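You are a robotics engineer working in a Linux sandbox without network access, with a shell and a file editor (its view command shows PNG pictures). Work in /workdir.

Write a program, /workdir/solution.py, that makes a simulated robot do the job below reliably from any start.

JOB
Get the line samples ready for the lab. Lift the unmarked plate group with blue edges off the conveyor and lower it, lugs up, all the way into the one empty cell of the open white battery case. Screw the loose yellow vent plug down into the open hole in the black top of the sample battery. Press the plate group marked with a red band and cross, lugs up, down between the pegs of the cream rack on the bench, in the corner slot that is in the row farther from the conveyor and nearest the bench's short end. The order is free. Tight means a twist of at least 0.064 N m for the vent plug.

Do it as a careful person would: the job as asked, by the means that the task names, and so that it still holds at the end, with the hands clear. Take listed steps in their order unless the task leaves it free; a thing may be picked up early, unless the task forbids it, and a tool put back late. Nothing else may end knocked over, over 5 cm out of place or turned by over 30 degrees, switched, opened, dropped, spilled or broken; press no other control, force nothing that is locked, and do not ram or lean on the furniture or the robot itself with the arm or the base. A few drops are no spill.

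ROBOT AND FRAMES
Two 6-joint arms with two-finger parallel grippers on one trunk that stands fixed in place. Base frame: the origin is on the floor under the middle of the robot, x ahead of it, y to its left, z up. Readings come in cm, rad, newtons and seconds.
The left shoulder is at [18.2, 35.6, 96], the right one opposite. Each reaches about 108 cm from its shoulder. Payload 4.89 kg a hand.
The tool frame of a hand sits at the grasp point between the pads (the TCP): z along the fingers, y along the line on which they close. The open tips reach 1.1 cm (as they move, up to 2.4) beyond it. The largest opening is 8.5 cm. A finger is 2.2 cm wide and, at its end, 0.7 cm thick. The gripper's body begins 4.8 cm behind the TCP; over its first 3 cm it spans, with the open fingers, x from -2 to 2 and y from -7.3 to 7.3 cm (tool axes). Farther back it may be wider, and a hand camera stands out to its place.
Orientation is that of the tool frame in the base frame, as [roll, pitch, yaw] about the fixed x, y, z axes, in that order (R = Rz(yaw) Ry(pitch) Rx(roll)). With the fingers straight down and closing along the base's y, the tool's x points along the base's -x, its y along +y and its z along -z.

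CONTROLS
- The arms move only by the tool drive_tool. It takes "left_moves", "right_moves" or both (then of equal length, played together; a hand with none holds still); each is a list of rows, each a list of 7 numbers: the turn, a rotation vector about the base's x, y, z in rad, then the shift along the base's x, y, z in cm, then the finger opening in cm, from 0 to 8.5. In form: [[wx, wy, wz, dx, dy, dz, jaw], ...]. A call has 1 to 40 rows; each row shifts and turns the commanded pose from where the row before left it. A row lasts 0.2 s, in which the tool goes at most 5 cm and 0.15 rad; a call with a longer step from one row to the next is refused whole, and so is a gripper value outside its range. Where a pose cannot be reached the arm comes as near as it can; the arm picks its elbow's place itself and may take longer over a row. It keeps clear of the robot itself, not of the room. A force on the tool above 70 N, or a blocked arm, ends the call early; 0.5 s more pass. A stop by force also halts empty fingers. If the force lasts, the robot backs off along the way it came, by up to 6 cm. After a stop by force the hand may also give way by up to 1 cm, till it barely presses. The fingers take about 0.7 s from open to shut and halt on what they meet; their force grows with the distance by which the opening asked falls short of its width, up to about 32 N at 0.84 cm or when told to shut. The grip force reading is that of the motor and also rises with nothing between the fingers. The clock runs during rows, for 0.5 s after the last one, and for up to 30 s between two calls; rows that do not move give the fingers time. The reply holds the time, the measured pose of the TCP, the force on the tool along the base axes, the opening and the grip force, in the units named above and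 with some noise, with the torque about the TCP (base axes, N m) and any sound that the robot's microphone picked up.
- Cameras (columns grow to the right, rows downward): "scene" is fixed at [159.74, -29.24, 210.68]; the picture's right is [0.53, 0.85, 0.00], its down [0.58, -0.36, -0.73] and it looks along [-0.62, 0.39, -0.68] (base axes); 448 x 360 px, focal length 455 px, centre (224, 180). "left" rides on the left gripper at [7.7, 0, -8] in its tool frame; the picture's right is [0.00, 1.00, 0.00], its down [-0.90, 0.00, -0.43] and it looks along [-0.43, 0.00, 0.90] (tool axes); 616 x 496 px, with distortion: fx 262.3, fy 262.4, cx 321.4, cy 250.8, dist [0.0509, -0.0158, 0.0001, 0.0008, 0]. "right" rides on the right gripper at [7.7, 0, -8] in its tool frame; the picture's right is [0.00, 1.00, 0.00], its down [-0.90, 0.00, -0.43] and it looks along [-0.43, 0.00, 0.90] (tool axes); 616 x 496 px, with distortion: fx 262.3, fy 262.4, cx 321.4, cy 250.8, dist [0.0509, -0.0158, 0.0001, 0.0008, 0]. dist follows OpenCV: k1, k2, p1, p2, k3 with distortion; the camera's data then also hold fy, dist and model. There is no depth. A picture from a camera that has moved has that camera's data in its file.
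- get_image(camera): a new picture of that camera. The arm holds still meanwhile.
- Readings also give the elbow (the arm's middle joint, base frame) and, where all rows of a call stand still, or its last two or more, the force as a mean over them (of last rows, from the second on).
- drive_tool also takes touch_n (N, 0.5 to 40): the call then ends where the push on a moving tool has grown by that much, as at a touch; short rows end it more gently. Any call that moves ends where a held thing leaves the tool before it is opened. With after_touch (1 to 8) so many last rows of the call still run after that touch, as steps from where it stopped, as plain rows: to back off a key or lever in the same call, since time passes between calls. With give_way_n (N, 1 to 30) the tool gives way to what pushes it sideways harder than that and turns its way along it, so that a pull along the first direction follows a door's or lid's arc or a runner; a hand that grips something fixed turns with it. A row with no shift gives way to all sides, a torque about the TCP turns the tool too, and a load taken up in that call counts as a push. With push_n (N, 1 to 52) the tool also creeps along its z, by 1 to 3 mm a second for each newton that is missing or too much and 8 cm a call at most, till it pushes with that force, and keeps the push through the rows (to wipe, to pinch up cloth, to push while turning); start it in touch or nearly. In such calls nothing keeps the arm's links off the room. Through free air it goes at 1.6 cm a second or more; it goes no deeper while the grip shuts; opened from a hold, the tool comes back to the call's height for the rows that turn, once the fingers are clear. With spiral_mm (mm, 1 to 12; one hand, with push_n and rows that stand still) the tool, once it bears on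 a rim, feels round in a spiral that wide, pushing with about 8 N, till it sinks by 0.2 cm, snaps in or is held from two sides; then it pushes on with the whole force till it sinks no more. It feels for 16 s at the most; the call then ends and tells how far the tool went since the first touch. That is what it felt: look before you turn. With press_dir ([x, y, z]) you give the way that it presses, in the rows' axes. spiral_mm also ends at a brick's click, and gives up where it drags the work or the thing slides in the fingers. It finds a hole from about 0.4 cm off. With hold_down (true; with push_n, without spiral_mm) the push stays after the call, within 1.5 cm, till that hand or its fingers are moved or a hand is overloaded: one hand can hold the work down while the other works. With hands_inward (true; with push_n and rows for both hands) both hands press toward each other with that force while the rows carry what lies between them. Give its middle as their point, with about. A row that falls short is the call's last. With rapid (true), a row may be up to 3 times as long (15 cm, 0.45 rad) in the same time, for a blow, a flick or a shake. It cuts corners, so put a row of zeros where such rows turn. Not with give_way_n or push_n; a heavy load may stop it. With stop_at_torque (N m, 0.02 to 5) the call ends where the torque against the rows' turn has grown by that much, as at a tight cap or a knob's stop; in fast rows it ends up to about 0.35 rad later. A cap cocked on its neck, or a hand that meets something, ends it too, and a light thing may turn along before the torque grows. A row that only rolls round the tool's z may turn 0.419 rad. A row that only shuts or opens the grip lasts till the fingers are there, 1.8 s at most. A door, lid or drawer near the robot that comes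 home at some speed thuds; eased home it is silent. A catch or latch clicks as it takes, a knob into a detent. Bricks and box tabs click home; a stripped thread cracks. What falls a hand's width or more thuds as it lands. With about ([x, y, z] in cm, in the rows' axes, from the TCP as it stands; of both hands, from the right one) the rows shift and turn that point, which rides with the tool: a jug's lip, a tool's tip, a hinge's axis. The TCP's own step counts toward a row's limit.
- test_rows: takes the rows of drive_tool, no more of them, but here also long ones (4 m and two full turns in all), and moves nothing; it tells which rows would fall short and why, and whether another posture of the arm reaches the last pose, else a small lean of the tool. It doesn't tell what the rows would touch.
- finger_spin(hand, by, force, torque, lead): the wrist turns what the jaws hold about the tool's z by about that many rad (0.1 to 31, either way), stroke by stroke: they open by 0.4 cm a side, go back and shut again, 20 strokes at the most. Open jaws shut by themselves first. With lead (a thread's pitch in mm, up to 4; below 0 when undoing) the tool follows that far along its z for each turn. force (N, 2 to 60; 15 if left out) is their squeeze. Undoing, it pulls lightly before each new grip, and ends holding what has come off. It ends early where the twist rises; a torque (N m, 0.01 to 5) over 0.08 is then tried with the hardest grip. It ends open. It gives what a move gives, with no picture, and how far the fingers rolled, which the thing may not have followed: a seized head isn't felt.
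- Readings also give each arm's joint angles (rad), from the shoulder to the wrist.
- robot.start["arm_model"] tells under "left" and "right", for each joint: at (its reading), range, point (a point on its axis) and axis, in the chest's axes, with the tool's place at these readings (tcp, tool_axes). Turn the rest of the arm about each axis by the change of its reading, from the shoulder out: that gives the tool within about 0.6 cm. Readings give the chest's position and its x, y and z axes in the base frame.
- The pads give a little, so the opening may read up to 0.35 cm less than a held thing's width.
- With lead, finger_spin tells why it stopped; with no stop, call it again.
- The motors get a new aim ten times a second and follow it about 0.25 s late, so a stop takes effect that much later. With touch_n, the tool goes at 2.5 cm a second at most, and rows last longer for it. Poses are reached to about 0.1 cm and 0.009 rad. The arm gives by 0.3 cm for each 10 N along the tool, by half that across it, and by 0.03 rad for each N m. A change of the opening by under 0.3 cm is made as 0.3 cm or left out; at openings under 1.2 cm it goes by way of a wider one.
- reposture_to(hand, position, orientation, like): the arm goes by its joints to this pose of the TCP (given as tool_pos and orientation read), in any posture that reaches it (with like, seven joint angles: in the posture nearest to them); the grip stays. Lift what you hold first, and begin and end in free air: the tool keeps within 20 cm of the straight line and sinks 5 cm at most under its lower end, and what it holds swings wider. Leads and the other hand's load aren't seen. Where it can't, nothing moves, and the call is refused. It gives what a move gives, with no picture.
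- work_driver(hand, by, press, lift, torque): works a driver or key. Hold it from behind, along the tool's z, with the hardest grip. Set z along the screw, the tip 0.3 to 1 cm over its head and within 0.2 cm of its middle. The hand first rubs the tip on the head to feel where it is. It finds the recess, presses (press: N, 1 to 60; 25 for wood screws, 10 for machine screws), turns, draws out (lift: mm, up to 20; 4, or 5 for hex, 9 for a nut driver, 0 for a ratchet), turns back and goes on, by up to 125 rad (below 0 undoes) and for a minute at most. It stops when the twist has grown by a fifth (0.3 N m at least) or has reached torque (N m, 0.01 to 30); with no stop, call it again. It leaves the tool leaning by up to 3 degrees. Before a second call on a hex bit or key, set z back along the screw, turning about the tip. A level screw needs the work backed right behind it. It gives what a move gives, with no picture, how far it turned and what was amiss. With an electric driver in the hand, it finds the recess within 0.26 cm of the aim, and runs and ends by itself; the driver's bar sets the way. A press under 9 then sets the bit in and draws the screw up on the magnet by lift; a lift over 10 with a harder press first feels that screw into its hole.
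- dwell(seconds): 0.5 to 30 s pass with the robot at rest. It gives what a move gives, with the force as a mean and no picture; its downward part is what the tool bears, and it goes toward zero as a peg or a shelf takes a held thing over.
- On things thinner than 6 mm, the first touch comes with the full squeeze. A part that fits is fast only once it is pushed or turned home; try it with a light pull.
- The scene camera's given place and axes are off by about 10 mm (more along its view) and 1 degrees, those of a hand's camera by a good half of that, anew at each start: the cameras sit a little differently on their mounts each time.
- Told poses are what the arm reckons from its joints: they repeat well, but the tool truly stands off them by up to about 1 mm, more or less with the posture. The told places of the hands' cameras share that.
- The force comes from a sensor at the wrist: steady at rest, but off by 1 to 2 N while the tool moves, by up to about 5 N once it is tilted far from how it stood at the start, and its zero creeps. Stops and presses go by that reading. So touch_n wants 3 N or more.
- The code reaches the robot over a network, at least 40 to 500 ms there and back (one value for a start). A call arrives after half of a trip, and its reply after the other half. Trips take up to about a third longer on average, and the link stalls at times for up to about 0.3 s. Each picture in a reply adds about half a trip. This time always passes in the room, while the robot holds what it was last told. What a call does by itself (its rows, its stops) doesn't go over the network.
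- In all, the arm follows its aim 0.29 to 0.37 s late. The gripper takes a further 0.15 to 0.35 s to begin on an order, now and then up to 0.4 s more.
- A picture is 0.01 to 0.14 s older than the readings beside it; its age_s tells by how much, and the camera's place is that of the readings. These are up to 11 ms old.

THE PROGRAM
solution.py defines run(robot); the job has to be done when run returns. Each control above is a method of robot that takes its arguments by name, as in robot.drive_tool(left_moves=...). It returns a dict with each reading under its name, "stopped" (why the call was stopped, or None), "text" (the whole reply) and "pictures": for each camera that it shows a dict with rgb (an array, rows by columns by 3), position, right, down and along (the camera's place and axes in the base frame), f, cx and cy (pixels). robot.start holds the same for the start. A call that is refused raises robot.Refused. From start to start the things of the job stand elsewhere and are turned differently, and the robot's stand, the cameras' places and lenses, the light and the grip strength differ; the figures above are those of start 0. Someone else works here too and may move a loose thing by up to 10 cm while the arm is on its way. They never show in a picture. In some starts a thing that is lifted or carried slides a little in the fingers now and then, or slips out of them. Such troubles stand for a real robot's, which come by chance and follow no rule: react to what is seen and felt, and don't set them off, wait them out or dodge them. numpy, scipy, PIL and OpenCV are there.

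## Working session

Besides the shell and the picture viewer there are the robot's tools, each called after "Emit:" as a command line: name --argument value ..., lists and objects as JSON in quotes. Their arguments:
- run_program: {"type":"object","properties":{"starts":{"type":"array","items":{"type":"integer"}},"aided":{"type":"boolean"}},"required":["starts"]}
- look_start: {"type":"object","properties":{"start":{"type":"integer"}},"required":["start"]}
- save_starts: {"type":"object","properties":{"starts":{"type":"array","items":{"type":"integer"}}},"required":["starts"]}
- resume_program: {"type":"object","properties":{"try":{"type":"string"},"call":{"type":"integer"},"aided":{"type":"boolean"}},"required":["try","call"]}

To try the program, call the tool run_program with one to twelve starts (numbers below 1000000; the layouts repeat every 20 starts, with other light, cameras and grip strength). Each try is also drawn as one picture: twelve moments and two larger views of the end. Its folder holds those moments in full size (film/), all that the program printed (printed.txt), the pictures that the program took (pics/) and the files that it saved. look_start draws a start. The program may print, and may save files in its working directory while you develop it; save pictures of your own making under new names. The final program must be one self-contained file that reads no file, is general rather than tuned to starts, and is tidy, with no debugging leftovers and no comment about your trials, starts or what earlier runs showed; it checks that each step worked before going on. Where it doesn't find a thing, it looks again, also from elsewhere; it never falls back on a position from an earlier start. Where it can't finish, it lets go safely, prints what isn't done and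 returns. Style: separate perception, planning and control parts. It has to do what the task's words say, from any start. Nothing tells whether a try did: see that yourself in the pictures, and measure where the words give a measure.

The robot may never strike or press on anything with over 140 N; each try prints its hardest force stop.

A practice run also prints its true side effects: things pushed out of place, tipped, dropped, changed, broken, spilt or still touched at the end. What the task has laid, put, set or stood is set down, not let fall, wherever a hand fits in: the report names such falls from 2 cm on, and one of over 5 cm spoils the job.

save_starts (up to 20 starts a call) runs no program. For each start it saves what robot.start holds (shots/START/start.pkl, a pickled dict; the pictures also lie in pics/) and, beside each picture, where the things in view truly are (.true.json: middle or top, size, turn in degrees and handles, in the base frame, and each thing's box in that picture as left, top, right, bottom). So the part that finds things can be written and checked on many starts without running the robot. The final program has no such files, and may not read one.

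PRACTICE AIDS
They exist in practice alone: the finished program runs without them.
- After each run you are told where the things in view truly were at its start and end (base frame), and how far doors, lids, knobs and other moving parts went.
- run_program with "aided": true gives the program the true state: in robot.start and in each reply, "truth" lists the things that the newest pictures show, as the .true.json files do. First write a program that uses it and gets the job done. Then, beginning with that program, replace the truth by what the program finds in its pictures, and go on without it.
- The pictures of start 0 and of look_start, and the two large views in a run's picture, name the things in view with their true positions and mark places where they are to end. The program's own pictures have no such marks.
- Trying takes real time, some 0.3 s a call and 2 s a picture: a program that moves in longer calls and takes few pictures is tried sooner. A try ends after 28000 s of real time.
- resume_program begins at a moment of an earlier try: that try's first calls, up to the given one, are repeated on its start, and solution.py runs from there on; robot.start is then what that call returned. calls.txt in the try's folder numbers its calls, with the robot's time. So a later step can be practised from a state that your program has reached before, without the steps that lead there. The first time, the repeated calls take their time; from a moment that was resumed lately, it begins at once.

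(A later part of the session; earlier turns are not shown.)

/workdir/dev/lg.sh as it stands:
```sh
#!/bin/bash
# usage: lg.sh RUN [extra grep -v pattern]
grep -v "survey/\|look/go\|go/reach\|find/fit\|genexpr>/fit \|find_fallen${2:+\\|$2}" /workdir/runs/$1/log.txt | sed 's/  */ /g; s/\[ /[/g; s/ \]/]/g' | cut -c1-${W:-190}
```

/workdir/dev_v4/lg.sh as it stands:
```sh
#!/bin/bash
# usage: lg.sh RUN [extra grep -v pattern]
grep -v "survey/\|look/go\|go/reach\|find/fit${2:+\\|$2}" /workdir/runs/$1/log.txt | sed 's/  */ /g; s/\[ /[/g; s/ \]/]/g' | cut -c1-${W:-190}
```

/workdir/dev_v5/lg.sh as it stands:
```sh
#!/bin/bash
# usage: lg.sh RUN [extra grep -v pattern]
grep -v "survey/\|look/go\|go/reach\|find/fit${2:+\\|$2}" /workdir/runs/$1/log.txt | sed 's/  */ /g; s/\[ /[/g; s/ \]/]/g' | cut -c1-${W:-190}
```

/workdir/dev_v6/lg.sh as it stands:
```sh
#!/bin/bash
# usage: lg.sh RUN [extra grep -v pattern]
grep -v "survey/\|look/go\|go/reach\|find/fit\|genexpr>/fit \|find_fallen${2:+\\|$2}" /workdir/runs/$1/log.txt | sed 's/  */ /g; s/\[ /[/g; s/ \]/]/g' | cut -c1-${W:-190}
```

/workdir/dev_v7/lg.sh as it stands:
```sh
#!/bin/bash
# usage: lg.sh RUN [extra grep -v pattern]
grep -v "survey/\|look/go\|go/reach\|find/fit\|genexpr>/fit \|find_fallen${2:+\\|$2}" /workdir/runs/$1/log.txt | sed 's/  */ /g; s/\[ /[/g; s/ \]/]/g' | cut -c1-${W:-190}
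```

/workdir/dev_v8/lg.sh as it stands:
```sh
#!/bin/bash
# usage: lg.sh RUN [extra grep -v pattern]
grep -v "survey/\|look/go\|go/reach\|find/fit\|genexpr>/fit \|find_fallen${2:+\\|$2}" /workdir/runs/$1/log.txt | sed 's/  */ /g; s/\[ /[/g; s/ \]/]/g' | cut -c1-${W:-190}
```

Emit:
run_program --starts '[140,141,142,143,144,145,146,147,148,149,150,151]' --aided false

```text
start 140: the program ran to its end; ended at 343 s after 147 calls; force stops 0; side effects: none; picture: runs/039_start140/film.png
truly, at the start (base frame, cm): plate group middle [107.5, 61.2, 99.5], turned 45.0 degrees; dry sample battery middle [80.9, -18.7, 99.6], turned 54.0 degrees; red-crossed plate group middle [42.5, 4.3, 97.5], turned 45.0 degrees; fourth rack slot top [82.7, 5.6, 90.8], turned 45.0 degrees; vent plug middle [70.4, -13.8, 108.2], turned 54.0 degrees; vent plug middle [74.1, -16.5, 108.2], turned 54.0 degrees; white plate group middle [60.7, 12.6, 97.9], turned 135.0 degrees
truly, at the end (base frame, cm): plate group middle [70.3, 22.4, 97.9], turned -45.0 degrees; dry sample battery middle [80.9, -18.7, 99.6], turned 54.0 degrees; red-crossed plate group middle [82.6, 5.6, 98.3], turned 46.0 degrees; fourth rack slot top [82.7, 5.6, 90.8], turned 45.0 degrees
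truly, parts that move: top bench drawer slides from 0 (shut) to 380 (open) mm: 0 at the start, 0 to 0 on the way, 0 at the end; slat belt slides from 0 (shut) to 520 (open) mm: -0 at the start, -0 to -0 on the way, -0 at the end; tamper foot slides from 0 (shut) to 28 (open) mm: -0 at the start, -0 to -0 on the way, -0 at the end
The job is done.

start 141: the program ran to its end; ended at 343 s after 144 calls; force stops 0; side effects: none; picture: runs/039_start141/film.png
truly, at the start (base frame, cm): plate group middle [107.5, 54.1, 99.5], turned 45.0 degrees; dry sample battery middle [70.9, -23.1, 99.6], turned 89.0 degrees; red-crossed plate group middle [43.6, -1.7, 97.5], turned 45.0 degrees; fourth rack slot top [82.7, -1.4, 90.8], turned 45.0 degrees; vent plug middle [59.5, -25.1, 108.2], turned 89.0 degrees; vent plug middle [64.1, -25.2, 108.2], turned 89.0 degrees; vent plug middle [68.6, -25.3, 108.2], turned 89.0 degrees; vent plug middle [73.2, -25.4, 108.2], turned 89.0 degrees; vent plug middle [77.7, -25.5, 108.2], turned 89.0 degrees; vent plug middle [62.9, -5.0, 90.8], turned 45.0 degrees; white plate group middle [61.7, 6.6, 97.9], turned 135.0 degrees; white plate group middle [64.9, 9.8, 97.9], turned 135.0 degrees
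truly, at the end (base frame, cm): plate group middle [71.2, 16.2, 97.9], turned -45.0 degrees; dry sample battery middle [70.9, -23.1, 99.6], turned 89.0 degrees; red-crossed plate group middle [82.6, -1.5, 98.3], turned 45.0 degrees; fourth rack slot top [82.7, -1.4, 90.8], turned 45.0 degrees; vent plug middle [59.5, -25.1, 108.2], turned 89.0 degrees; vent plug middle [64.1, -25.2, 108.2], turned 89.0 degrees; vent plug middle [68.6, -25.3, 108.2], turned 89.0 degrees; vent plug middle [73.2, -25.4, 108.2], turned 89.0 degrees
truly, parts that move: tamper foot slides from 0 (shut) to 28 (open) mm: -0 at the start, -0 to -0 on the way, -0 at the end; slat belt slides from 0 (shut) to 520 (open) mm: -0 at the start, -0 to -0 on the way, -0 at the end; top bench drawer slides from 0 (shut) to 380 (open) mm: 0 at the start, 0 to 0 on the way, 0 at the end
The job is done.

start 142: the program ran to its end; ended at 579 s after 235 calls; force stops 0; side effects: none; picture: runs/039_start142/film.png
truly, at the start (base frame, cm): plate group middle [107.5, 54.1, 99.5], turned 45.0 degrees; dry sample battery middle [93.0, -37.3, 99.6], turned -142.0 degrees; red-crossed plate group middle [48.4, -1.8, 97.5], turned 45.0 degrees; fourth rack slot top [82.7, -1.4, 90.8], turned 45.0 degrees; vent plug middle [62.9, -5.0, 90.8], turned 45.0 degrees; white plate group middle [66.6, 6.5, 97.9], turned 135.0 degrees
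truly, at the end (base frame, cm): plate group middle [76.1, 16.2, 97.9], turned -45.0 degrees; dry sample battery middle [93.0, -37.3, 99.6], turned -142.0 degrees; red-crossed plate group middle [82.7, -1.4, 98.3], turned 45.0 degrees; fourth rack slot top [82.7, -1.4, 90.8], turned 45.0 degrees
truly, parts that move: tamper foot slides from 0 (shut) to 28 (open) mm: -0 at the start, -0 to -0 on the way, -0 at the end; slat belt slides from 0 (shut) to 520 (open) mm: -0 at the start, -0 to -0 on the way, -0 at the end; top bench drawer slides from 0 (shut) to 380 (open) mm: 0 at the start, 0 to 0 on the way, 0 at the end
Trying to press the red-marked plate group into the rack: the right hand stopped in row 8 (right hand): the held thing left the tool; the commanded pose is now the measured one.
Trying to press the red-marked plate group into the rack: the red-marked plate group does not show in the hand as it should.
Trying to put the red-marked plate group back: the right hand stopped in row 9 (right hand): the held thing left the tool; the commanded pose is now the measured one.
Trying to press the red-marked plate group into the rack: the right hand stopped in row 27 (right hand): the held thing left the tool; the commanded pose is now the measured one.
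The job is done.

start 143: the program ran to its end; ended at 334 s after 148 calls; force stops 0; side effects: none; picture: runs/039_start143/film.png
truly, at the start (base frame, cm): plate group middle [100.4, 61.2, 99.5], turned 45.0 degrees; dry sample battery middle [70.5, -19.2, 99.6], turned -105.0 degrees; red-crossed plate group middle [36.5, 5.4, 97.5], turned 45.0 degrees; fourth rack slot top [75.7, 5.6, 90.8], turned 45.0 degrees; vent plug middle [64.5, -15.3, 108.2], turned -105.0 degrees; vent plug middle [68.9, -16.5, 108.2], turned -105.0 degrees; vent plug middle [73.3, -17.7, 108.2], turned -105.0 degrees; white plate group middle [54.7, 13.6, 97.9], turned 135.0 degrees
truly, at the end (base frame, cm): plate group middle [64.3, 23.4, 97.9], turned -45.0 degrees; dry sample battery middle [70.5, -19.2, 99.6], turned -105.0 degrees; red-crossed plate group middle [75.7, 5.6, 98.3], turned 46.0 degrees; fourth rack slot top [75.7, 5.6, 90.8], turned 45.0 degrees; vent plug middle [60.1, -14.0, 108.2], turned 18.0 degrees; vent plug middle [64.5, -15.2, 108.2], turned -105.0 degrees; vent plug middle [68.9, -16.5, 108.2], turned -105.0 degrees
truly, parts that move: top bench drawer slides from 0 (shut) to 380 (open) mm: 0 at the start, 0 to 0 on the way, 0 at the end; slat belt slides from 0 (shut) to 520 (open) mm: -0 at the start, -0 to -0 on the way, -0 at the end
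The job is done.

start 144: the program ran to its end; ended at 348 s after 156 calls; force stops 0; side effects: none; picture: runs/039_start144/film.png
truly, at the start (base frame, cm): plate group middle [107.5, 54.1, 99.5], turned 45.0 degrees; dry sample battery middle [81.3, -21.9, 99.6], turned 44.0 degrees; red-crossed plate group middle [42.1, 4.5, 97.5], turned 45.0 degrees; fourth rack slot top [82.7, -1.4, 90.8], turned 45.0 degrees; vent plug middle [71.8, -15.3, 108.2], turned 44.0 degrees; vent plug middle [75.0, -18.6, 108.2], turned 44.0 degrees; vent plug middle [62.9, -5.0, 90.8], turned 45.0 degrees
truly, at the end (base frame, cm): plate group middle [69.8, 22.4, 97.9], turned -45.0 degrees; dry sample battery middle [81.3, -21.9, 99.6], turned 44.0 degrees; red-crossed plate group middle [82.6, -1.5, 98.3], turned -135.0 degrees; fourth rack slot top [82.7, -1.4, 90.8], turned 45.0 degrees
truly, parts that move: tamper foot slides from 0 (shut) to 28 (open) mm: -0 at the start, -0 to -0 on the way, -0 at the end; slat belt slides from 0 (shut) to 520 (open) mm: -0 at the start, -0 to -0 on the way, 0 at the end; top bench drawer slides from 0 (shut) to 380 (open) mm: 0 at the start, 0 to 0 on the way, 0 at the end
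The job is done.

start 145: the program ran to its end; ended at 385 s after 153 calls; force stops 0; side effects: none; picture: runs/039_start145/film.png
truly, at the start (base frame, cm): plate group middle [107.5, 54.1, 99.5], turned 45.0 degrees; dry sample battery middle [94.6, -35.5, 99.6], turned 54.0 degrees; red-crossed plate group middle [49.1, 3.9, 97.5], turned 45.0 degrees; fourth rack slot top [82.7, -1.4, 90.8], turned 45.0 degrees
truly, at the end (base frame, cm): plate group middle [76.9, 21.9, 97.9], turned -45.0 degrees; dry sample battery middle [94.6, -35.5, 99.6], turned 54.0 degrees; red-crossed plate group middle [82.7, -1.5, 98.3], turned 45.0 degrees; fourth rack slot top [82.7, -1.4, 90.8], turned 45.0 degrees
truly, parts that move: tamper foot slides from 0 (shut) to 28 (open) mm: -0 at the start, -0 to -0 on the way, -0 at the end; slat belt slides from 0 (shut) to 520 (open) mm: -0 at the start, -0 to -0 on the way, -0 at the end; gauge jaw slides from 27 (shut) to 0 (open) mm: 0 at the start, 0 to 0 on the way, 0 at the end
The job is done.

start 146: the program ran to its end; ended at 360 s after 143 calls; force stops 0; side effects: none; picture: runs/039_start146/film.png
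truly, at the start (base frame, cm): plate group middle [104.0, 57.7, 99.5], turned 45.0 degrees; dry sample battery middle [81.0, -21.7, 99.6], turned -134.0 degrees; red-crossed plate group middle [39.7, 1.5, 97.5], turned 45.0 degrees; fourth rack slot top [79.2, 2.1, 90.8], turned 45.0 degrees
truly, at the end (base frame, cm): plate group middle [67.5, 19.5, 97.9], turned -45.0 degrees; dry sample battery middle [81.0, -21.7, 99.6], turned -134.0 degrees; red-crossed plate group middle [79.1, 1.9, 98.3], turned 45.0 degrees; fourth rack slot top [79.2, 2.1, 90.8], turned 45.0 degrees
truly, parts that move: tamper foot slides from 0 (shut) to 28 (open) mm: -0 at the start, -0 to -0 on the way, -0 at the end; slat belt slides from 0 (shut) to 520 (open) mm: -0 at the start, -0 to -0 on the way, -0 at the end; top bench drawer slides from 0 (shut) to 380 (open) mm: 0 at the start, 0 to 0 on the way, 0 at the end
The job is done.

start 147: the program ran to its end; ended at 363 s after 158 calls; force stops 0; side effects: none; picture: runs/039_start147/film.png
truly, at the start (base frame, cm): plate group middle [111.0, 50.6, 99.5], turned 45.0 degrees; dry sample battery middle [89.9, -45.8, 99.6], turned -140.0 degrees; red-crossed plate group middle [51.6, -5.0, 97.5], turned 45.0 degrees; white plate group middle [69.8, 3.3, 97.9], turned 135.0 degrees; vent plug middle [87.3, -39.2, 108.2], turned -140.0 degrees
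truly, at the end (base frame, cm): plate group middle [79.3, 12.9, 97.9], turned -45.0 degrees; dry sample battery middle [90.0, -45.8, 99.6], turned -141.0 degrees; red-crossed plate group middle [86.2, -5.0, 98.3], turned 45.0 degrees; fourth rack slot top [86.3, -5.0, 90.8], turned 45.0 degrees
truly, parts that move: tamper foot slides from 0 (shut) to 28 (open) mm: -0 at the start, -0 to -0 on the way, -0 at the end; slat belt slides from 0 (shut) to 520 (open) mm: -0 at the start, -0 to -0 on the way, 0 at the end; top bench drawer slides from 0 (shut) to 380 (open) mm: 0 at the start, 0 to 0 on the way, 0 at the end
The job is done.

start 148: the program ran to its end; ended at 676 s after 286 calls; force stops 0; side effects: vent plug tipped; picture: runs/039_start148/film.png
truly, at the start (base frame, cm): plate group middle [100.4, 61.2, 99.5], turned 45.0 degrees; dry sample battery middle [65.8, -20.5, 99.6], turned -88.0 degrees; red-crossed plate group middle [35.1, 4.0, 97.5], turned 45.0 degrees; fourth rack slot top [75.7, 5.6, 90.8], turned 45.0 degrees; vent plug middle [58.8, -18.6, 108.2], turned -88.0 degrees; vent plug middle [63.4, -18.4, 108.2], turned -88.0 degrees; vent plug middle [67.9, -18.2, 108.2], turned -88.0 degrees; white plate group middle [53.2, 12.2, 97.9], turned 135.0 degrees; vent plug middle [55.9, 2.1, 90.8], turned 45.0 degrees; vent plug middle [72.5, -18.0, 108.2], turned -88.0 degrees; white plate group middle [56.4, 15.4, 97.9], turned 135.0 degrees; vent plug middle [77.0, -17.8, 108.2], turned -88.0 degrees; white plate group middle [59.6, 18.6, 97.9], turned 135.0 degrees
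truly, at the end (base frame, cm): plate group middle [62.8, 21.9, 97.9], turned -45.0 degrees; dry sample battery middle [65.6, -20.6, 99.6], turned -87.0 degrees; red-crossed plate group middle [75.5, 5.5, 98.3], turned 45.0 degrees; fourth rack slot top [75.7, 5.6, 90.8], turned 45.0 degrees; vent plug middle [58.7, -18.8, 108.2], turned -87.0 degrees; vent plug middle [63.3, -18.5, 108.3], turned -86.0 degrees; vent plug middle [67.8, -18.3, 108.2], turned -87.0 degrees
truly, parts that move: top bench drawer slides from 0 (shut) to 380 (open) mm: 0 at the start, 0 to 0 on the way, 0 at the end; slat belt slides from 0 (shut) to 520 (open) mm: -0 at the start, -0 to -0 on the way, -0 at the end; tamper foot slides from 0 (shut) to 28 (open) mm: -0 at the start, -0 to -0 on the way, -0 at the end
Trying to screw the vent plug into the sample battery: the right hand stopped in row 7 (right hand): the held thing left the tool; the commanded pose is now the measured one.
Trying to screw the vent plug into the sample battery: the right hand stopped in row 4 (right hand): the held thing left the tool; the commanded pose is now the measured one.
Trying to screw the vent plug into the sample battery: the right hand stopped in row 1 (right hand): the held thing left the tool; the commanded pose is now the measured one.
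Trying to screw the vent plug into the sample battery: the right hand stopped in row 1 (right hand): the held thing left the tool; the commanded pose is now the measured one.
Trying to screw the vent plug into the sample battery: no grip reaches the loose vent plug as it stands or lies.
Trying to screw the vent plug into the sample battery: no grip reaches the loose vent plug as it stands or lies.
Not done: screw the vent plug into the sample battery.

start 149: the program ran to its end; ended at 347 s after 157 calls; force stops 0; side effects: none; picture: runs/039_start149/film.png
truly, at the start (base frame, cm): plate group middle [111.0, 50.6, 99.5], turned 45.0 degrees; dry sample battery middle [76.9, -25.9, 99.6], turned 54.0 degrees; red-crossed plate group middle [46.7, -5.7, 97.5], turned 45.0 degrees; fourth rack slot top [86.3, -5.0, 90.8], turned 45.0 degrees; vent plug middle [66.4, -21.0, 108.2], turned 54.0 degrees; vent plug middle [70.1, -23.7, 108.2], turned 54.0 degrees; vent plug middle [73.8, -26.4, 108.2], turned 54.0 degrees; vent plug middle [77.5, -29.0, 108.2], turned 54.0 degrees; vent plug middle [81.2, -31.7, 108.2], turned 54.0 degrees; white plate group middle [64.8, 2.6, 97.9], turned 135.0 degrees; vent plug middle [66.5, -8.5, 90.8], turned 45.0 degrees
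truly, at the end (base frame, cm): plate group middle [74.4, 12.3, 97.9], turned -45.0 degrees; dry sample battery middle [76.9, -25.9, 99.6], turned 54.0 degrees; red-crossed plate group middle [86.1, -5.1, 98.3], turned 46.0 degrees; fourth rack slot top [86.3, -5.0, 90.8], turned 45.0 degrees; vent plug middle [66.4, -21.0, 108.2], turned 54.0 degrees; vent plug middle [70.1, -23.7, 108.2], turned 54.0 degrees; vent plug middle [73.8, -26.4, 108.2], turned 54.0 degrees
truly, parts that move: tamper foot slides from 0 (shut) to 28 (open) mm: -0 at the start, -0 to -0 on the way, -0 at the end; slat belt slides from 0 (shut) to 520 (open) mm: -0 at the start, -0 to -0 on the way, 0 at the end; top bench drawer slides from 0 (shut) to 380 (open) mm: 0 at the start, 0 to 0 on the way, 0 at the end
The job is done.

start 150: the program ran to its end; ended at 832 s after 297 calls; force stops 0; side effects: group reject on the floor; picture: runs/039_start150/film.png
truly, at the start (base frame, cm): plate group middle [107.5, 54.1, 99.5], turned 45.0 degrees; dry sample battery middle [69.6, -28.7, 99.6], turned -126.0 degrees; red-crossed plate group middle [43.4, 3.2, 97.5], turned 45.0 degrees; fourth rack slot top [82.7, -1.4, 90.8], turned 45.0 degrees; vent plug middle [65.4, -22.9, 108.2], turned -126.0 degrees; vent plug middle [69.1, -25.5, 108.2], turned -126.0 degrees
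truly, at the end (base frame, cm): plate group middle [71.2, 21.2, 97.9], turned -45.0 degrees; dry sample battery middle [69.6, -28.7, 99.6], turned -126.0 degrees; red-crossed plate group middle [30.0, 13.3, 1.9], turned 41.0 degrees; fourth rack slot top [82.7, -1.4, 90.8], turned 45.0 degrees; vent plug middle [61.7, -20.3, 108.2], turned 19.0 degrees; vent plug middle [65.4, -22.9, 108.2], turned -126.0 degrees; vent plug middle [69.1, -25.5, 108.2], turned -126.0 degrees; vent plug middle [72.8, -28.2, 108.2], turned -126.0 degrees
truly, parts that move: tamper foot slides from 0 (shut) to 28 (open) mm: -0 at the start, -0 to -0 on the way, -0 at the end; slat belt slides from 0 (shut) to 520 (open) mm: -0 at the start, -0 to -0 on the way, 0 at the end; top bench drawer slides from 0 (shut) to 380 (open) mm: 0 at the start, 0 to 0 on the way, 0 at the end
Trying to press the red-marked plate group into the rack: the right hand stopped in row 4 (right hand): the held thing left the tool; the commanded pose is now the measured one.
Trying to press the red-marked plate group into the rack: the red-marked plate group was not found.
Trying to press the red-marked plate group into the rack: the red-marked plate group was not found.
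Trying to press the red-marked plate group into the rack: the red-marked plate group was not found.
Not done: press the red-marked plate group into the rack.

start 151: the program ran to its end; ended at 320 s after 142 calls; force stops 0; side effects: none; picture: runs/039_start151/film.png
truly, at the start (base frame, cm): plate group middle [107.5, 54.1, 99.5], turned 45.0 degrees; dry sample battery middle [82.9, -34.9, 99.6], turned -136.0 degrees; red-crossed plate group middle [43.7, -1.6, 97.5], turned 45.0 degrees; fourth rack slot top [82.7, -1.4, 90.8], turned 45.0 degrees; white plate group middle [61.9, 6.7, 97.9], turned 135.0 degrees; white plate group middle [65.1, 9.9, 97.9], turned 135.0 degrees; white plate group middle [68.3, 13.1, 97.9], turned 135.0 degrees; empty battery case middle [69.9, 14.7, 98.0], turned 135.0 degrees
truly, at the end (base frame, cm): plate group middle [71.3, 16.3, 97.9], turned -45.0 degrees; dry sample battery middle [83.0, -34.9, 99.6], turned -136.0 degrees; red-crossed plate group middle [82.6, -1.5, 98.3], turned 45.0 degrees; fourth rack slot top [82.7, -1.4, 90.8], turned 45.0 degrees
truly, parts that move: tamper foot slides from 0 (shut) to 28 (open) mm: -0 at the start, -0 to -0 on the way, -0 at the end; slat belt slides from 0 (shut) to 520 (open) mm: -0 at the start, -0 to -0 on the way, -0 at the end; top bench drawer slides from 0 (shut) to 380 (open) mm: 0 at the start, 0 to 0 on the way, 0 at the end
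The job is done.
```

```bash
cd /workdir; W=190 dev/lg.sh 039_start148 | sed -n '1,/red-mark\|press_in/p' | head -90
```

```text
 fit refit/fit [12, 13] [65.77 -20.54 90.] 2.3 pitch -0.0 moved [0. 0.04 0.] 0.63/0.52/405 
 fit refit/fit [14, 15] [55.88 2.11 90.] 0.0 pitch -0.0 moved [-0.02 -0.04 0.] 0.91/0.91/48 
 fit confirm/fit [16] [55.88 2.04 90.] 0.0 pitch -0.0 moved [0. -0.07 0.] 0.90/0.90/24 
#38 90 r take/meets/shift [55.93 1.93 92.88] 102/20.0 F [-0.7 0.1 -0.1] T [-0.02 -0.1 -0.04] g 4.73 0.2 {'touch_n': 6} 
#39 93 r bring/take/grip [55.94 1.92 92.88] 102/20.0 F [-0.5 0.2 -0.1] T [-0.04 -0.08 -0.03] g 2.69 31.0 
#40 98 r bring/lift/move [55.89 1.9 113.64] 102/20.0 F [-0.5 -0.4 -0.4] T [0.05 -0.06 -0.05] g 2.69 31.2 
PRINT Trying to screw the vent plug into the sample battery: the right hand stopped in row 7 (right hand): the held thing left the tool; the commanded pose is now the measured one.
#42 102 r recover/grip [54.76 -12.63 113.75] 73/20.2 F [-0.3 -0.2 -0.6] T [0.04 -0.06 -0.01] g 0.0 23.3 
#43 105 r let_go/let_go/grip [54.76 -12.63 113.76] 73/20.2 F [-0.1 0.1 -0.5] T [0. -0.04 -0.01] g 3.67 0.1 
#44 106 r recover/move [54.76 -12.62 120.82] 73/20.4 F [-0.1 0. -1.] T [0.05 -0.05 -0.02] g 3.67 0.1 
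 fit refit/fit [22, 23] [65.77 -20.54 90.] 2.3 pitch -0.0 moved [0. 0. 0.] 0.62/0.51/374 
 fit refit/fit [24, 25] [63.37 -18.45 107.85] 0.0 pitch -0.0 moved [0.04 0. 0.2] 0.83/0.83/26 
 fit confirm/fit [26] [63.37 -18.45 107.58] 0.0 pitch -0.0 moved [0. 0. -0.27] 0.00/0.00/0 
#65 156 r take/meets/shift [63.38 -18.49 110.46] 142/0.2 F [-0.1 0.6 0.4] T [-0.1 -0.01 0.01] g 4.68 0.1 {'touch_n': 6} 
#66 159 r bring/take/grip [63.41 -18.45 110.48] 142/0.2 F [1. 2.2 1.] T [-0.06 -0.08 0.03] g 2.69 31.5 
#67 161 r bring/lift/move [63.24 -18.54 113.48] 142/-0.2 F [-0.5 0.2 -0.6] T [-0.03 -0.07 -0.01] g 0.0 22.1 stopped in row 4 (right hand): the held thing left the tool; the commanded pose is
PRINT Trying to screw the vent plug into the sample battery: the right hand stopped in row 4 (right hand): the held thing left the tool; the commanded pose is now the measured one.
#68 163 r recover/grip [63.29 -18.55 113.44] 142/-0.2 F [-0.6 0.5 -0.4] T [-0.08 -0.08 -0.01] g 0.0 22.3 
#69 165 r let_go/let_go/grip [63.29 -18.55 113.44] 142/-0.2 F [-0.5 0.4 0.2] T [-0.07 -0.07 -0.01] g 3.67 0.1 
#70 167 r recover/move [63.28 -18.53 120.49] 142/-0.2 F [0.7 0.9 -0.8] T [-0.14 0.1 -0.02] g 3.67 0.1 
 fit refit/fit [32, 33] [65.73 -20.56 90.] 2.5 pitch -0.0 moved [-0.04 -0.02 0.] 0.62/0.52/372 
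 fit refit/fit [34, 35] [56.89 -11.89 89.32] -116.6 pitch -57.3 moved [-2.13 -0.45 -0.41] 0.89/0.89/24 
 fit refit/fit [42, 43] [55.82 -13.04 89.54] 45.0 pitch 57.3 moved [1.81 -0.32 0.44] 0.86/0.86/48 
 fit refit/fit [56, 57] [63.29 -18.45 107.96] 0.0 pitch -0.0 moved [0.14 -0.02 -0.09] 0.79/0.79/28 
 fit confirm/fit [58] [63.29 -18.45 107.55] 0.0 pitch -0.0 moved [0. 0. -0.4] 0.00/0.00/0 
#135 319 r take/meets/shift [63.28 -18.45 110.57] 142/-0.1 F [-0.2 0.5 0.6] T [-0.1 -0.03 -0.01] g 4.68 0.1 {'touch_n': 6} 
#136 322 r bring/take/grip [63.3 -18.43 110.59] 142/-0.1 F [0.7 2. 0.6] T [-0.12 -0.02 0.04] g 2.69 30.8 
#137 324 r bring/lift/move [63.33 -18.43 111.14] 142/0.9 F [0.4 2.9 -33.5] T [0.04 -0.06 -0.12] g 2.69 28.1 
PRINT Trying to screw the vent plug into the sample battery: the right hand stopped in row 1 (right hand): the held thing left the tool; the commanded pose is now the measured one.
#139 326 r recover/grip [63.26 -18.55 114.17] 142/0.2 F [0.1 0.3 -0.6] T [-0.05 0.01 -0.01] g 0.0 23.2 
#140 329 r let_go/let_go/grip [63.26 -18.55 114.17] 142/0.2 F [-0.1 0.5 -0.5] T [-0.08 -0.01 -0.02] g 3.67 0.0 
#141 330 r recover/move [63.25 -18.52 121.2] 142/0.2 F [-0.3 0.8 -0.3] T [-0.12 -0.03 -0.01] g 3.67 0.0 
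 fit refit/fit [64, 65] [65.71 -20.56 90.] 2.5 pitch -0.0 moved [-0.02 0. 0.] 0.61/0.50/371 
 fit refit/fit [66, 67] [56.89 -11.86 89.24] -116.6 pitch -57.3 moved [-2.11 -0.37 -0.45] 0.87/0.87/24 
 fit refit/fit [74, 75] [58.77 -18.68 107.87] 0.0 pitch -0.0 moved [0.02 -0.04 -0.05] 0.76/0.76/28 
 fit confirm/fit [76] [58.77 -18.68 107.6] 0.0 pitch -0.0 moved [0. 0. -0.27] 0.00/0.00/0 
#178 422 r take/meets/shift [58.82 -18.68 110.48] 144/0.4 F [-0.3 0.9 0.2] T [-0.13 -0.03 0.] g 4.68 0.1 {'touch_n': 6} 
#179 425 r bring/take/grip [58.81 -18.67 110.49] 144/0.4 F [0.4 1.3 0.5] T [-0.12 0.02 0.] g 2.69 31.1 
#180 426 r bring/lift/move [58.74 -18.75 110.95] 144/0.6 F [2.6 3.2 -44.4] T [-0.19 -0.03 -0.03] g 2.69 31.7 
PRINT Trying to screw the vent plug into the sample battery: the right hand stopped in row 1 (right hand): the held thing left the tool; the commanded pose is now the measured one.
#182 429 r recover/grip [58.7 -18.73 113.51] 142/-0.2 F [-0.2 0. -0.2] T [-0.02 -0.04 -0.01] g 0.0 23.2 
#183 432 r let_go/let_go/grip [58.7 -18.73 113.51] 142/-0.2 F [-0.4 0.5 -0.3] T [-0.09 -0.07 -0.01] g 3.67 0.1 
#184 434 r recover/move [58.71 -18.76 120.52] 142/-0.2 F [0.3 0.7 -0.4] T [-0.11 0.03 -0.01] g 3.67 0.2 
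 fit refit/fit [82, 83] [90.83 4.97 90.] 45.3 pitch -0.0 moved [-0.04 0.06 0.] 0.56/0.32/274 
 fit refit/fit [84, 85] [35.06 3.93 90.] 45.2 pitch -0.0 moved [-0.02 0.08 0.] 0.80/0.76/311 
 fit confirm/fit [86] [35.11 3.95 90.] 45.0 pitch -0.0 moved [0.04 -0.02 0.] 0.64/0.58/136 
#205 486 r take/meets/shift [35.36 4.14 101.02] 45/20.1 F [0. -0.6 -0.6] T [0.11 -0.04 0.02] g 7.0 0.1 {'touch_n': 6} 
#206 489 r work/take/grip [35.31 4.19 101.02] 45/20.0 F [-0.9 1.2 -0.6] T [-0.07 -0.1 -0.02] g 3.92 30.7 
#207 492 r work/lift/move [35.33 4.07 110.56] 45/20.1 F [0.9 0.4 -13.3] T [0.03 0.01 0.] g 3.92 30.1 
 fit measure_hold/fit_held [87] [75.56 5.52 99.46] 45.2 pitch 0.4 moved [-0.09 -0.03 -0.1] 0.83/0.74/179 
 fit measure_hold/fit_held [87] [75.55 5.52 99.43] 45.2 pitch 0.4 moved [-0.11 -0.03 0.87] 0.83/0.77/179 
 fit measure_hold/fit_held [87] [75.56 5.52 96.13] 45.2 pitch 0.1 moved [-0.09 -0.03 -1.43] 0.58/0.00/230 
 fit measure_hold/fit_held [87] [75.59 5.55 96.13] 45.2 pitch -0.2 moved [-0.05 -0.03 -0.43] 0.58/0.00/230 
 fit measure_hold/fit_held [87] [75.59 5.55 96.09] 45.2 pitch 0.1 moved [-0.05 -0.03 0.53] 0.57/0.00/231 
#211 501 r press_in/reach/move [75.81 5.78 109.25] 45/20.2 F [0.2 -0.1 -12.4] T [0.06 -0.02 0.] g 3.92 29.7 
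```

```bash
cd /workdir; sed 's/  */ /g; s/\[ /[/g' runs/039_start150/log.txt | grep -v "find/fit\|find_fallen\|genexpr" | sed -n '/work\/take\/grip/,$p' | head -24 | cut -c1-200;  W=190 dev/lg.sh 039_start142 | sed -n '/work\/take\/grip/,/press_in\/shift/p' | head -70
```

```text
#87 201 r work/take/grip [43.68 3.49 101.04] 45/20.1 F [-1.5 0. 1.7] T [-0.35 0.19 -0.05] g 3.89 35.2 
#88 204 r work/lift/move [43.69 3.49 110.52] 45/20.2 F [-0.8 0.1 -13. ] T [0.03 -0.15 -0.09] g 3.92 35.4 
#89 206 r go/reach/move [50.09 -2.84 110.67] 45/20.1 F [-1.3 0.4 -0.4] T [-0.07 -0.19 -0.1 ] g 0.0 28.6 stopped in row 4 (right hand): the held thing left the tool; the commanded pose is now the heard
PRINT Trying to press the red-marked plate group into the rack: the right hand stopped in row 4 (right hand): the held thing left the tool; the commanded pose is now the measured one.
#90 208 r recover/grip [50.09 -2.83 110.67] 45/20.1 F [-1.1 0.5 -0.6] T [-0.07 -0.15 -0.09] g 0.0 28.4 heard: thud
#91 210 r recover/let_go/grip [50.09 -2.83 110.67] 45/20.1 F [-1.1 0.3 -0.5] T [-0.05 -0.16 -0.09] g 7.0 0.0 
#92 212 r recover/move [50.08 -2.85 117.67] 45/20.1 F [-0.7 0.4 -0.7] T [-0.04 -0.11 -0.1 ] g 7.0 0.0 
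#93 213 r go/reach/move [49.89 -2.99 120.77] 42/5.1 F [-0.3 -0.3 -0.6] T [0.04 -0.05 -0.02] g 7.0 0.0 
#95 216 r go/reach/move [49.94 -3.01 120.79] 91/5.0 F [-0.4 0.2 -0.2] T [-0.03 -0.06 -0.02] g 7.0 0.0 
#97 220 r go/reach/move [49.88 -2.96 120.74] -8/4.9 F [-0.2 -0.5 0. ] T [0.06 -0.01 -0.01] g 7.0 0.1 
#99 225 r go/reach/move [49.94 -2.96 120.78] 141/5.0 F [-0.2 -0.3 -0.3] T [0.03 -0.02 -0.02] g 7.0 0.0 
#101 232 r go/reach/move [49.9 -2.94 120.77] -58/5.1 F [-0.2 -0.6 -0.2] T [0.08 -0.01 0.01] g 7.0 0.0 
#103 245 r go/reach/move [45.89 -17.13 137.97] 5/-0.0 F [0.3 -0.7 -0.3] T [0.1 0.06 -0.01] g 8.48 0.0 
#105 248 r go/reach/move [43.94 -5.18 132.03] 80/-14.9 F [0.9 -1.3 0.3] T [0.18 0.13 -0.01] g 8.48 0.1 
#107 250 r go/reach/move [61.91 -3.13 127.96] 50/-0.4 F [0.2 -0.5 -0.3] T [0.06 0.02 0. ] g 8.48 0.1 
#109 253 r go/reach/move [75.83 -27.15 129.96] 5/15.1 F [-0.4 -0.1 -0.5] T [0. -0.06 -0.02] g 8.48 0.1 
#111 256 r go/reach/move [65.92 -33.1 132.03] -55/10.2 F [0.1 -0.5 -0.1] T [0.07 0.04 0.02] g 8.48 0.0 
#113 258 r go/reach/move [47.97 -13.16 128.99] -110/-9.8 F [-0.2 0.1 -0.7] T [0.01 -0.03 -0.04] g 8.48 0.0 
#115 281 r go/reach/move [45.07 -19.94 138.05] 10/-0.3 F [-0.2 -0.2 -0.2] T [0.02 -0.02 0. ] g 8.48 0.1 
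#117 284 r go/reach/move [43. -7.96 131.98] 85/-14.9 F [0.5 -2. 0.1] T [0.27 0.07 0. ] g 8.48 0.1 
#119 287 r go/reach/move [61. -6.01 127.94] 55/-0.1 F [-0.3 -0.4 -0.3] T [0.04 -0.05 -0.01] g 8.48 0.1 
#121 289 r go/reach/move [74.98 -30.05 129.95] 10/14.8 F [-0.6 0.2 -0.8] T [-0.05 -0.1 -0.03] g 8.48 0.1 
#123 292 r go/reach/move [65.01 -35.96 132.1 ] -50/10.1 F [0.1 -0.9 0.1] T [0.13 0.04 0.01] g 8.48 0.1 
#125 295 r go/reach/move [46.92 -16. 129.02] -105/-9.8 F [-0.3 0. -0.7] T [0.04 -0.05 -0.03] g 8.48 0.1 
#83 188 r work/take/grip [48.69 -1.54 100.98] 45/20.0 F [-1.6 -0.7 2.1] T [-0.35 0.22 0.01] g 3.96 31.3 
#84 191 r work/lift/move [48.65 -1.6 110.6] 45/20.0 F [-0.6 -0.5 -13.5] T [0.16 -0.14 0.01] g 3.96 31.5 
PRINT Trying to press the red-marked plate group into the rack: the right hand stopped in row 8 (right hand): the held thing left the tool; the commanded pose is now the measured one.
#87 198 r recover/grip [82.84 -1.19 110.72] 45/19.9 F [-1. -0.8 -1.1] T [0.14 -0.19 0.02] g 0.0 26.7 
#88 200 r recover/let_go/grip [82.83 -1.19 110.72] 45/19.9 F [-0.7 -0.7 -1.1] T [0.13 -0.14 0.02] g 7.03 0.0 
#89 202 r recover/move [82.81 -1.2 117.67] 45/19.8 F [-0.3 -0.9 -1.1] T [0.16 -0.09 0.04] g 7.03 0.2 
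 fit refit/fit [36, 37] [74.42 -9.75 95.79] 85.6 pitch -57.3 moved [0.04 0.08 -0.] 0.71/0.67/191 
 fit confirm/fit [38] [74.78 -9.39 95.83] -49.4 pitch -57.3 moved [0.03 0.01 -0.5] 0.75/0.69/78 
#118 284 r take/meets/shift [65.41 -18.88 96.19] -135/-55.0 F [-0.9 -0.7 -2.3] T [0.23 -0.25 0.02] g 7.03 0.2 {'touch_n': 6} 
#119 286 r work/take/grip [65.42 -18.88 96.18] -134/-55.0 F [-3.6 -0.4 -1.8] T [0.32 -0.34 0.03] g 3.79 33.1 
#120 288 r work/lift/move [65.44 -18.84 99.82] -135/-54.0 F [-1.4 -0.9 -12.6] T [-0.12 0.02 -0.06] g 3.79 32.7 
 fit measure_hold/fit_held [39] [85. 0.82 99.96] 45.2 pitch -13.3 moved [3.24 0.01 -0.32] 0.23/0.05/231 
 fit measure_hold/fit_held [39] [85.13 1. 99.32] 45.2 pitch -13.3 moved [3.54 0.04 -0.02] 0.24/0.16/229 
 fit measure_hold/fit_held [39] [84.57 0.19 97.63] 45.2 pitch -4.7 moved [2.47 -0.13 -0.1] 0.18/0.08/247 
 fit measure_hold/fit_held [39] [83.08 -1.1 96.84] 45.2 pitch 1.5 moved [0.5 0.02 0.33] 0.12/0.00/220 
 fit measure_hold/fit_held [39] [84.02 -0.57 94.63] 45.2 pitch -2.0 moved [1.52 -0.27 -0.94] 0.10/0.01/275 
 fit measure_hold/fit_held [40, 41, 42] [84.72 0.38 99.77] 45.2 pitch -8.0 moved [2.75 -0.07 -0.11] 0.16/0.12/751 
 fit measure_hold/fit_held [40, 41, 42] [85.4 1.34 99.28] 45.2 pitch -13.2 moved [3.97 0.13 -0.13] 0.16/0.11/783 
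 fit measure_hold/fit_held [40, 41, 42] [84.1 -0.06 97.7] 45.2 pitch -3.7 moved [2. 0.07 0.08] 0.13/0.10/792 
 fit measure_hold/fit_held [40, 41, 42] [83.86 -0.57 97.19] 45.2 pitch 2.7 moved [1.42 -0.13 0.76] 0.12/0.05/764 
 fit measure_hold/fit_held [40, 41, 42] [84.24 -0.44 95.26] 45.2 pitch -5.1 moved [1.78 -0.3 -0.4] 0.08/0.00/824 
PRINT Trying to press the red-marked plate group into the rack: the red-marked plate group does not show in the hand as it should.
#131 312 r recover/grip [82.51 -1.77 112.29] 45/35.2 F [-1.2 -0.7 -13.3] T [-0.13 0.08 -0.01] g 3.79 32.9 
PRINT Trying to put the red-marked plate group back: the right hand stopped in row 9 (right hand): the held thing left the tool; the commanded pose is now the measured one.
#133 318 r recover/let_go/grip [67.5 -16.71 114.74] 45/35.2 F [-0.3 -0.3 -1.4] T [0.11 -0.11 0.03] g 7.0 0.0 
#134 320 r recover/move [67.46 -16.76 121.74] 45/35.2 F [-1. -0.5 -2.] T [0.17 -0.22 -0.02] g 7.0 0.1 
 fit refit/fit [48, 49] [71.02 -13.42 95.79] 135.9 pitch -57.3 moved [-0.12 0.04 -0.09] 0.75/0.69/171 
 fit confirm/fit [50] [71.4 -12.95 95.83] -44.4 pitch -57.3 moved [0.04 0.05 -0.61] 0.77/0.74/78 
#151 376 r take/meets/shift [62.14 -22.59 96.1] -134/-55.0 F [-1.1 -0.2 -2.1] T [0.18 -0.25 -0.03] g 7.0 0.1 {'touch_n': 6} 
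#152 378 r work/take/grip [62.14 -22.59 96.1] -134/-55.0 F [-0.2 -0.1 -2.3] T [0.01 -0.04 0.1] g 3.79 32.4 
#153 380 r work/lift/move [62.19 -22.57 99.62] -134/-54.1 F [-1.1 0.1 -13.] T [-0.18 0.07 -0.08] g 3.79 32.5 
PRINT Trying to press the red-marked plate group into the rack: the right hand stopped in row 27 (right hand): the held thing left the tool; the commanded pose is now the measured one.
#155 388 r recover/grip [69.71 -10.76 111.66] 5/13.8 F [0.5 0. -1.] T [0.02 0.01 0.] g 0.0 27.3 
#156 390 r recover/let_go/grip [69.71 -10.76 111.66] 5/13.8 F [0.5 -0.5 -0.9] T [0.09 0.02 0.02] g 7.03 0.1 
#157 391 r recover/move [69.67 -10.75 118.64] 5/13.8 F [0.4 0.1 -1.1] T [0.01 0. -0.01] g 7.03 0.1 
 fit refit/fit [56, 57] [71.91 -12.65 90.] -1.3 pitch -0.0 moved [-0.04 -0. 0.06] 0.78/0.65/313 
 fit confirm/fit [58] [71.95 -12.65 89.9] -1.7 pitch -0.2 moved [0.04 0. -0.1] 0.71/0.68/136 
#174 444 r take/meets/shift [72.2 -12.7 101.04] -1/20.2 F [0.3 0.5 -0.8] T [-0.07 0. 0.] g 7.03 0.0 {'touch_n': 6} 
#175 446 r work/take/grip [72.22 -12.62 101.05] -1/20.2 F [0.6 2.1 2.7] T [-0.2 0.17 -0.02] g 3.92 32.9 
#176 449 r work/lift/move [72.2 -12.71 110.51] -1/20.2 F [0.6 -0.2 -13.6] T [0.02 -0.09 0.01] g 3.79 32.9 
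 fit measure_hold/fit_held [59] [82.06 -2.12 98.9] 45.5 pitch 4.2 moved [-0.78 -0.03 -0.78] 0.83/0.69/206 
 fit measure_hold/fit_held [59] [82.08 -2.1 98.8] 45.5 pitch 3.9 moved [-0.81 -0.03 0.13] 0.84/0.83/195 
 fit measure_hold/fit_held [59] [82.03 -2.14 98.04] 45.5 pitch 4.2 moved [-0.9 -0.02 0.36] 0.72/0.00/222 
 fit measure_hold/fit_held [59] [81.94 -2.23 95.71] 45.5 pitch 3.9 moved [-0.93 -0.03 -0.97] 0.60/0.00/229 
 fit measure_hold/fit_held [59] [81.91 -2.25 95.68] 45.5 pitch 3.9 moved [-1.03 -0.02 -0.01] 0.61/0.00/228 
#179 453 r press_in/reach/move [82.99 -1.28 109.83] 45/23.5 F [-0.5 -0.6 -13.2] T [0.15 -0.16 0.04] g 3.79 32.2 
#180 454 r press_in/reach/move [82.97 -1.16 109.89] 45/24.0 F [-0.8 -0.9 -13.2] T [0.19 -0.19 0.02] g 3.79 33.4 
#181 459 r work/press_in/shift [82.97 -1.16 102.26] 45/24.0 F [-0.9 0.7 -9.3] T [0.21 -0.17 0.01] g 3.79 33.2 {'touch_n': 20} TOUCH
#200 493 l work/take/grip [106.61 53.18 104.7] 46/49.9 F [-4.1 1.6 -1.2] T [-0.07 -0.36 -0.38] g 3.79 32.6 
#201 500 l work/lift/move [99.58 45.95 122.67] 45/49.8 F [-2.3 1.8 -13.5] T [-0.2 -0.27 -0.37] g 3.79 33.0 
 fit line_up/fit_held [67, 68, 69] [76.31 15.88 109.22] -44.8 pitch -0.0 moved [0.11 -0.03 -0.8] 0.69/0.66/357 
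 fit line_up/fit_held [67, 68, 69] [76.34 15.85 109.22] -44.8 pitch -0.3 moved [0.15 -0.03 0.2] 0.69/0.66/357 
 fit line_up/fit_held [67, 68, 69] [76.32 15.86 109.19] -44.8 pitch -0.3 moved [0.13 -0.04 1.17] 0.69/0.66/354 
 fit line_up/fit_held [67, 68, 69] [76.32 15.85 107.86] -44.8 pitch -0.3 moved [0.14 -0.05 0.84] 0.57/0.52/357 
 fit line_up/fit_held [67, 68, 69] [76.33 15.83 105.66] -44.8 pitch -0.3 moved [0.15 -0.05 -0.36] 0.47/0.43/368 
 fit confirm/fit [67, 68] [74.56 14.35 90.] 44.9 pitch -0.0 moved [-0.04 -0.04 0.] 0.79/0.69/353 
#208 511 l enter/reach/move [75.25 16.88 122.7] -45/50.0 F [1.3 -0.3 -10.3] T [0.28 0.36 -0.11] g 3.79 32.4 
#209 516 l enter/meets/shift [75.32 16.88 117.45] -45/49.7 F [0.6 -0.9 -10.] T [0.36 0.3 0.] g 3.79 33.2 {'touch_n': 3.5} 
#210 520 l work/meets/shift [75.31 16.87 108.98] -45/49.8 F [0.9 -0.2 -10.4] T [0.26 0.31 -0.09] g 3.79 32.7 {'touch_n': 10} 
#212 526 r feel_top/meets/shift [78.82 12.49 113.42] 45/25.0 F [-0.7 0.2 0.5] T [-0.01 -0.06 0.] g 0.0 19.5 {'touch_n': 3} TOUCH
#213 527 r feel_top/meets/shift [78.86 12.46 113.28] 45/25.0 F [-0.9 -0.8 -1.] T [0.16 -0.14 0.03] g 0.0 19.5 {'touch_n': 3} TOUCH
#214 528 r take_lug/feel_top/shift [78.83 12.47 115.77] 45/25.0 F [-0.7 -0.5 -0.9] T [0.1 -0.15 0.] g 0.0 19.6 
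#215 530 r take_lug/reach/move [78.78 12.43 114.19] 45/24.9 F [-0.8 -1.1 -0.8] T [0.18 -0.14 0.05] g 3.0 0.1 
#216 532 r take_lug/meets/shift [78.79 12.44 112.27] 45/24.9 F [-0.9 -0.6 -0.6] T [0.1 -0.16 0.01] g 3.0 0.1 {'touch_n': 5} 
#217 534 r hand_over/take_lug/grip [78.79 12.46 112.23] 45/24.9 F [-0.8 -1. 0.1] T [0.11 -0.11 0.02] g 1.2 33.2 
#218 536 l hand_over/let_go/grip [75.34 16.84 108.76] -45/49.5 F [0.8 -0.4 1.] T [0.1 0.15 -0.07] g 5.56 0.1 
#219 538 l let_go/back_off/move [70.95 21.11 113.82] -45/49.5 F [1.5 -0.4 1.5] T [0.14 0.24 -0.13] g 5.56 0.1 
#220 539 r work/hand_over/shift [78.64 12.72 110.91] 45/24.7 F [-1.9 0.3 -7.2] T [-0.06 -0.25 0.07] g 1.2 32.7 
#221 542 r work/hand_over/shift [78.67 12.59 107.18] 44/25.4 F [0.7 0.1 6.9] T [0.01 -0.06 -0.02] g 1.2 32.7 {'touch_n': 14} 
#222 545 r hand_over/free_second_hand/grip [78.59 12.67 107.18] 45/25.3 F [-3.6 1.5 -1.8] T [0.15 -0.17 0.] g 1.63 0.1 
```

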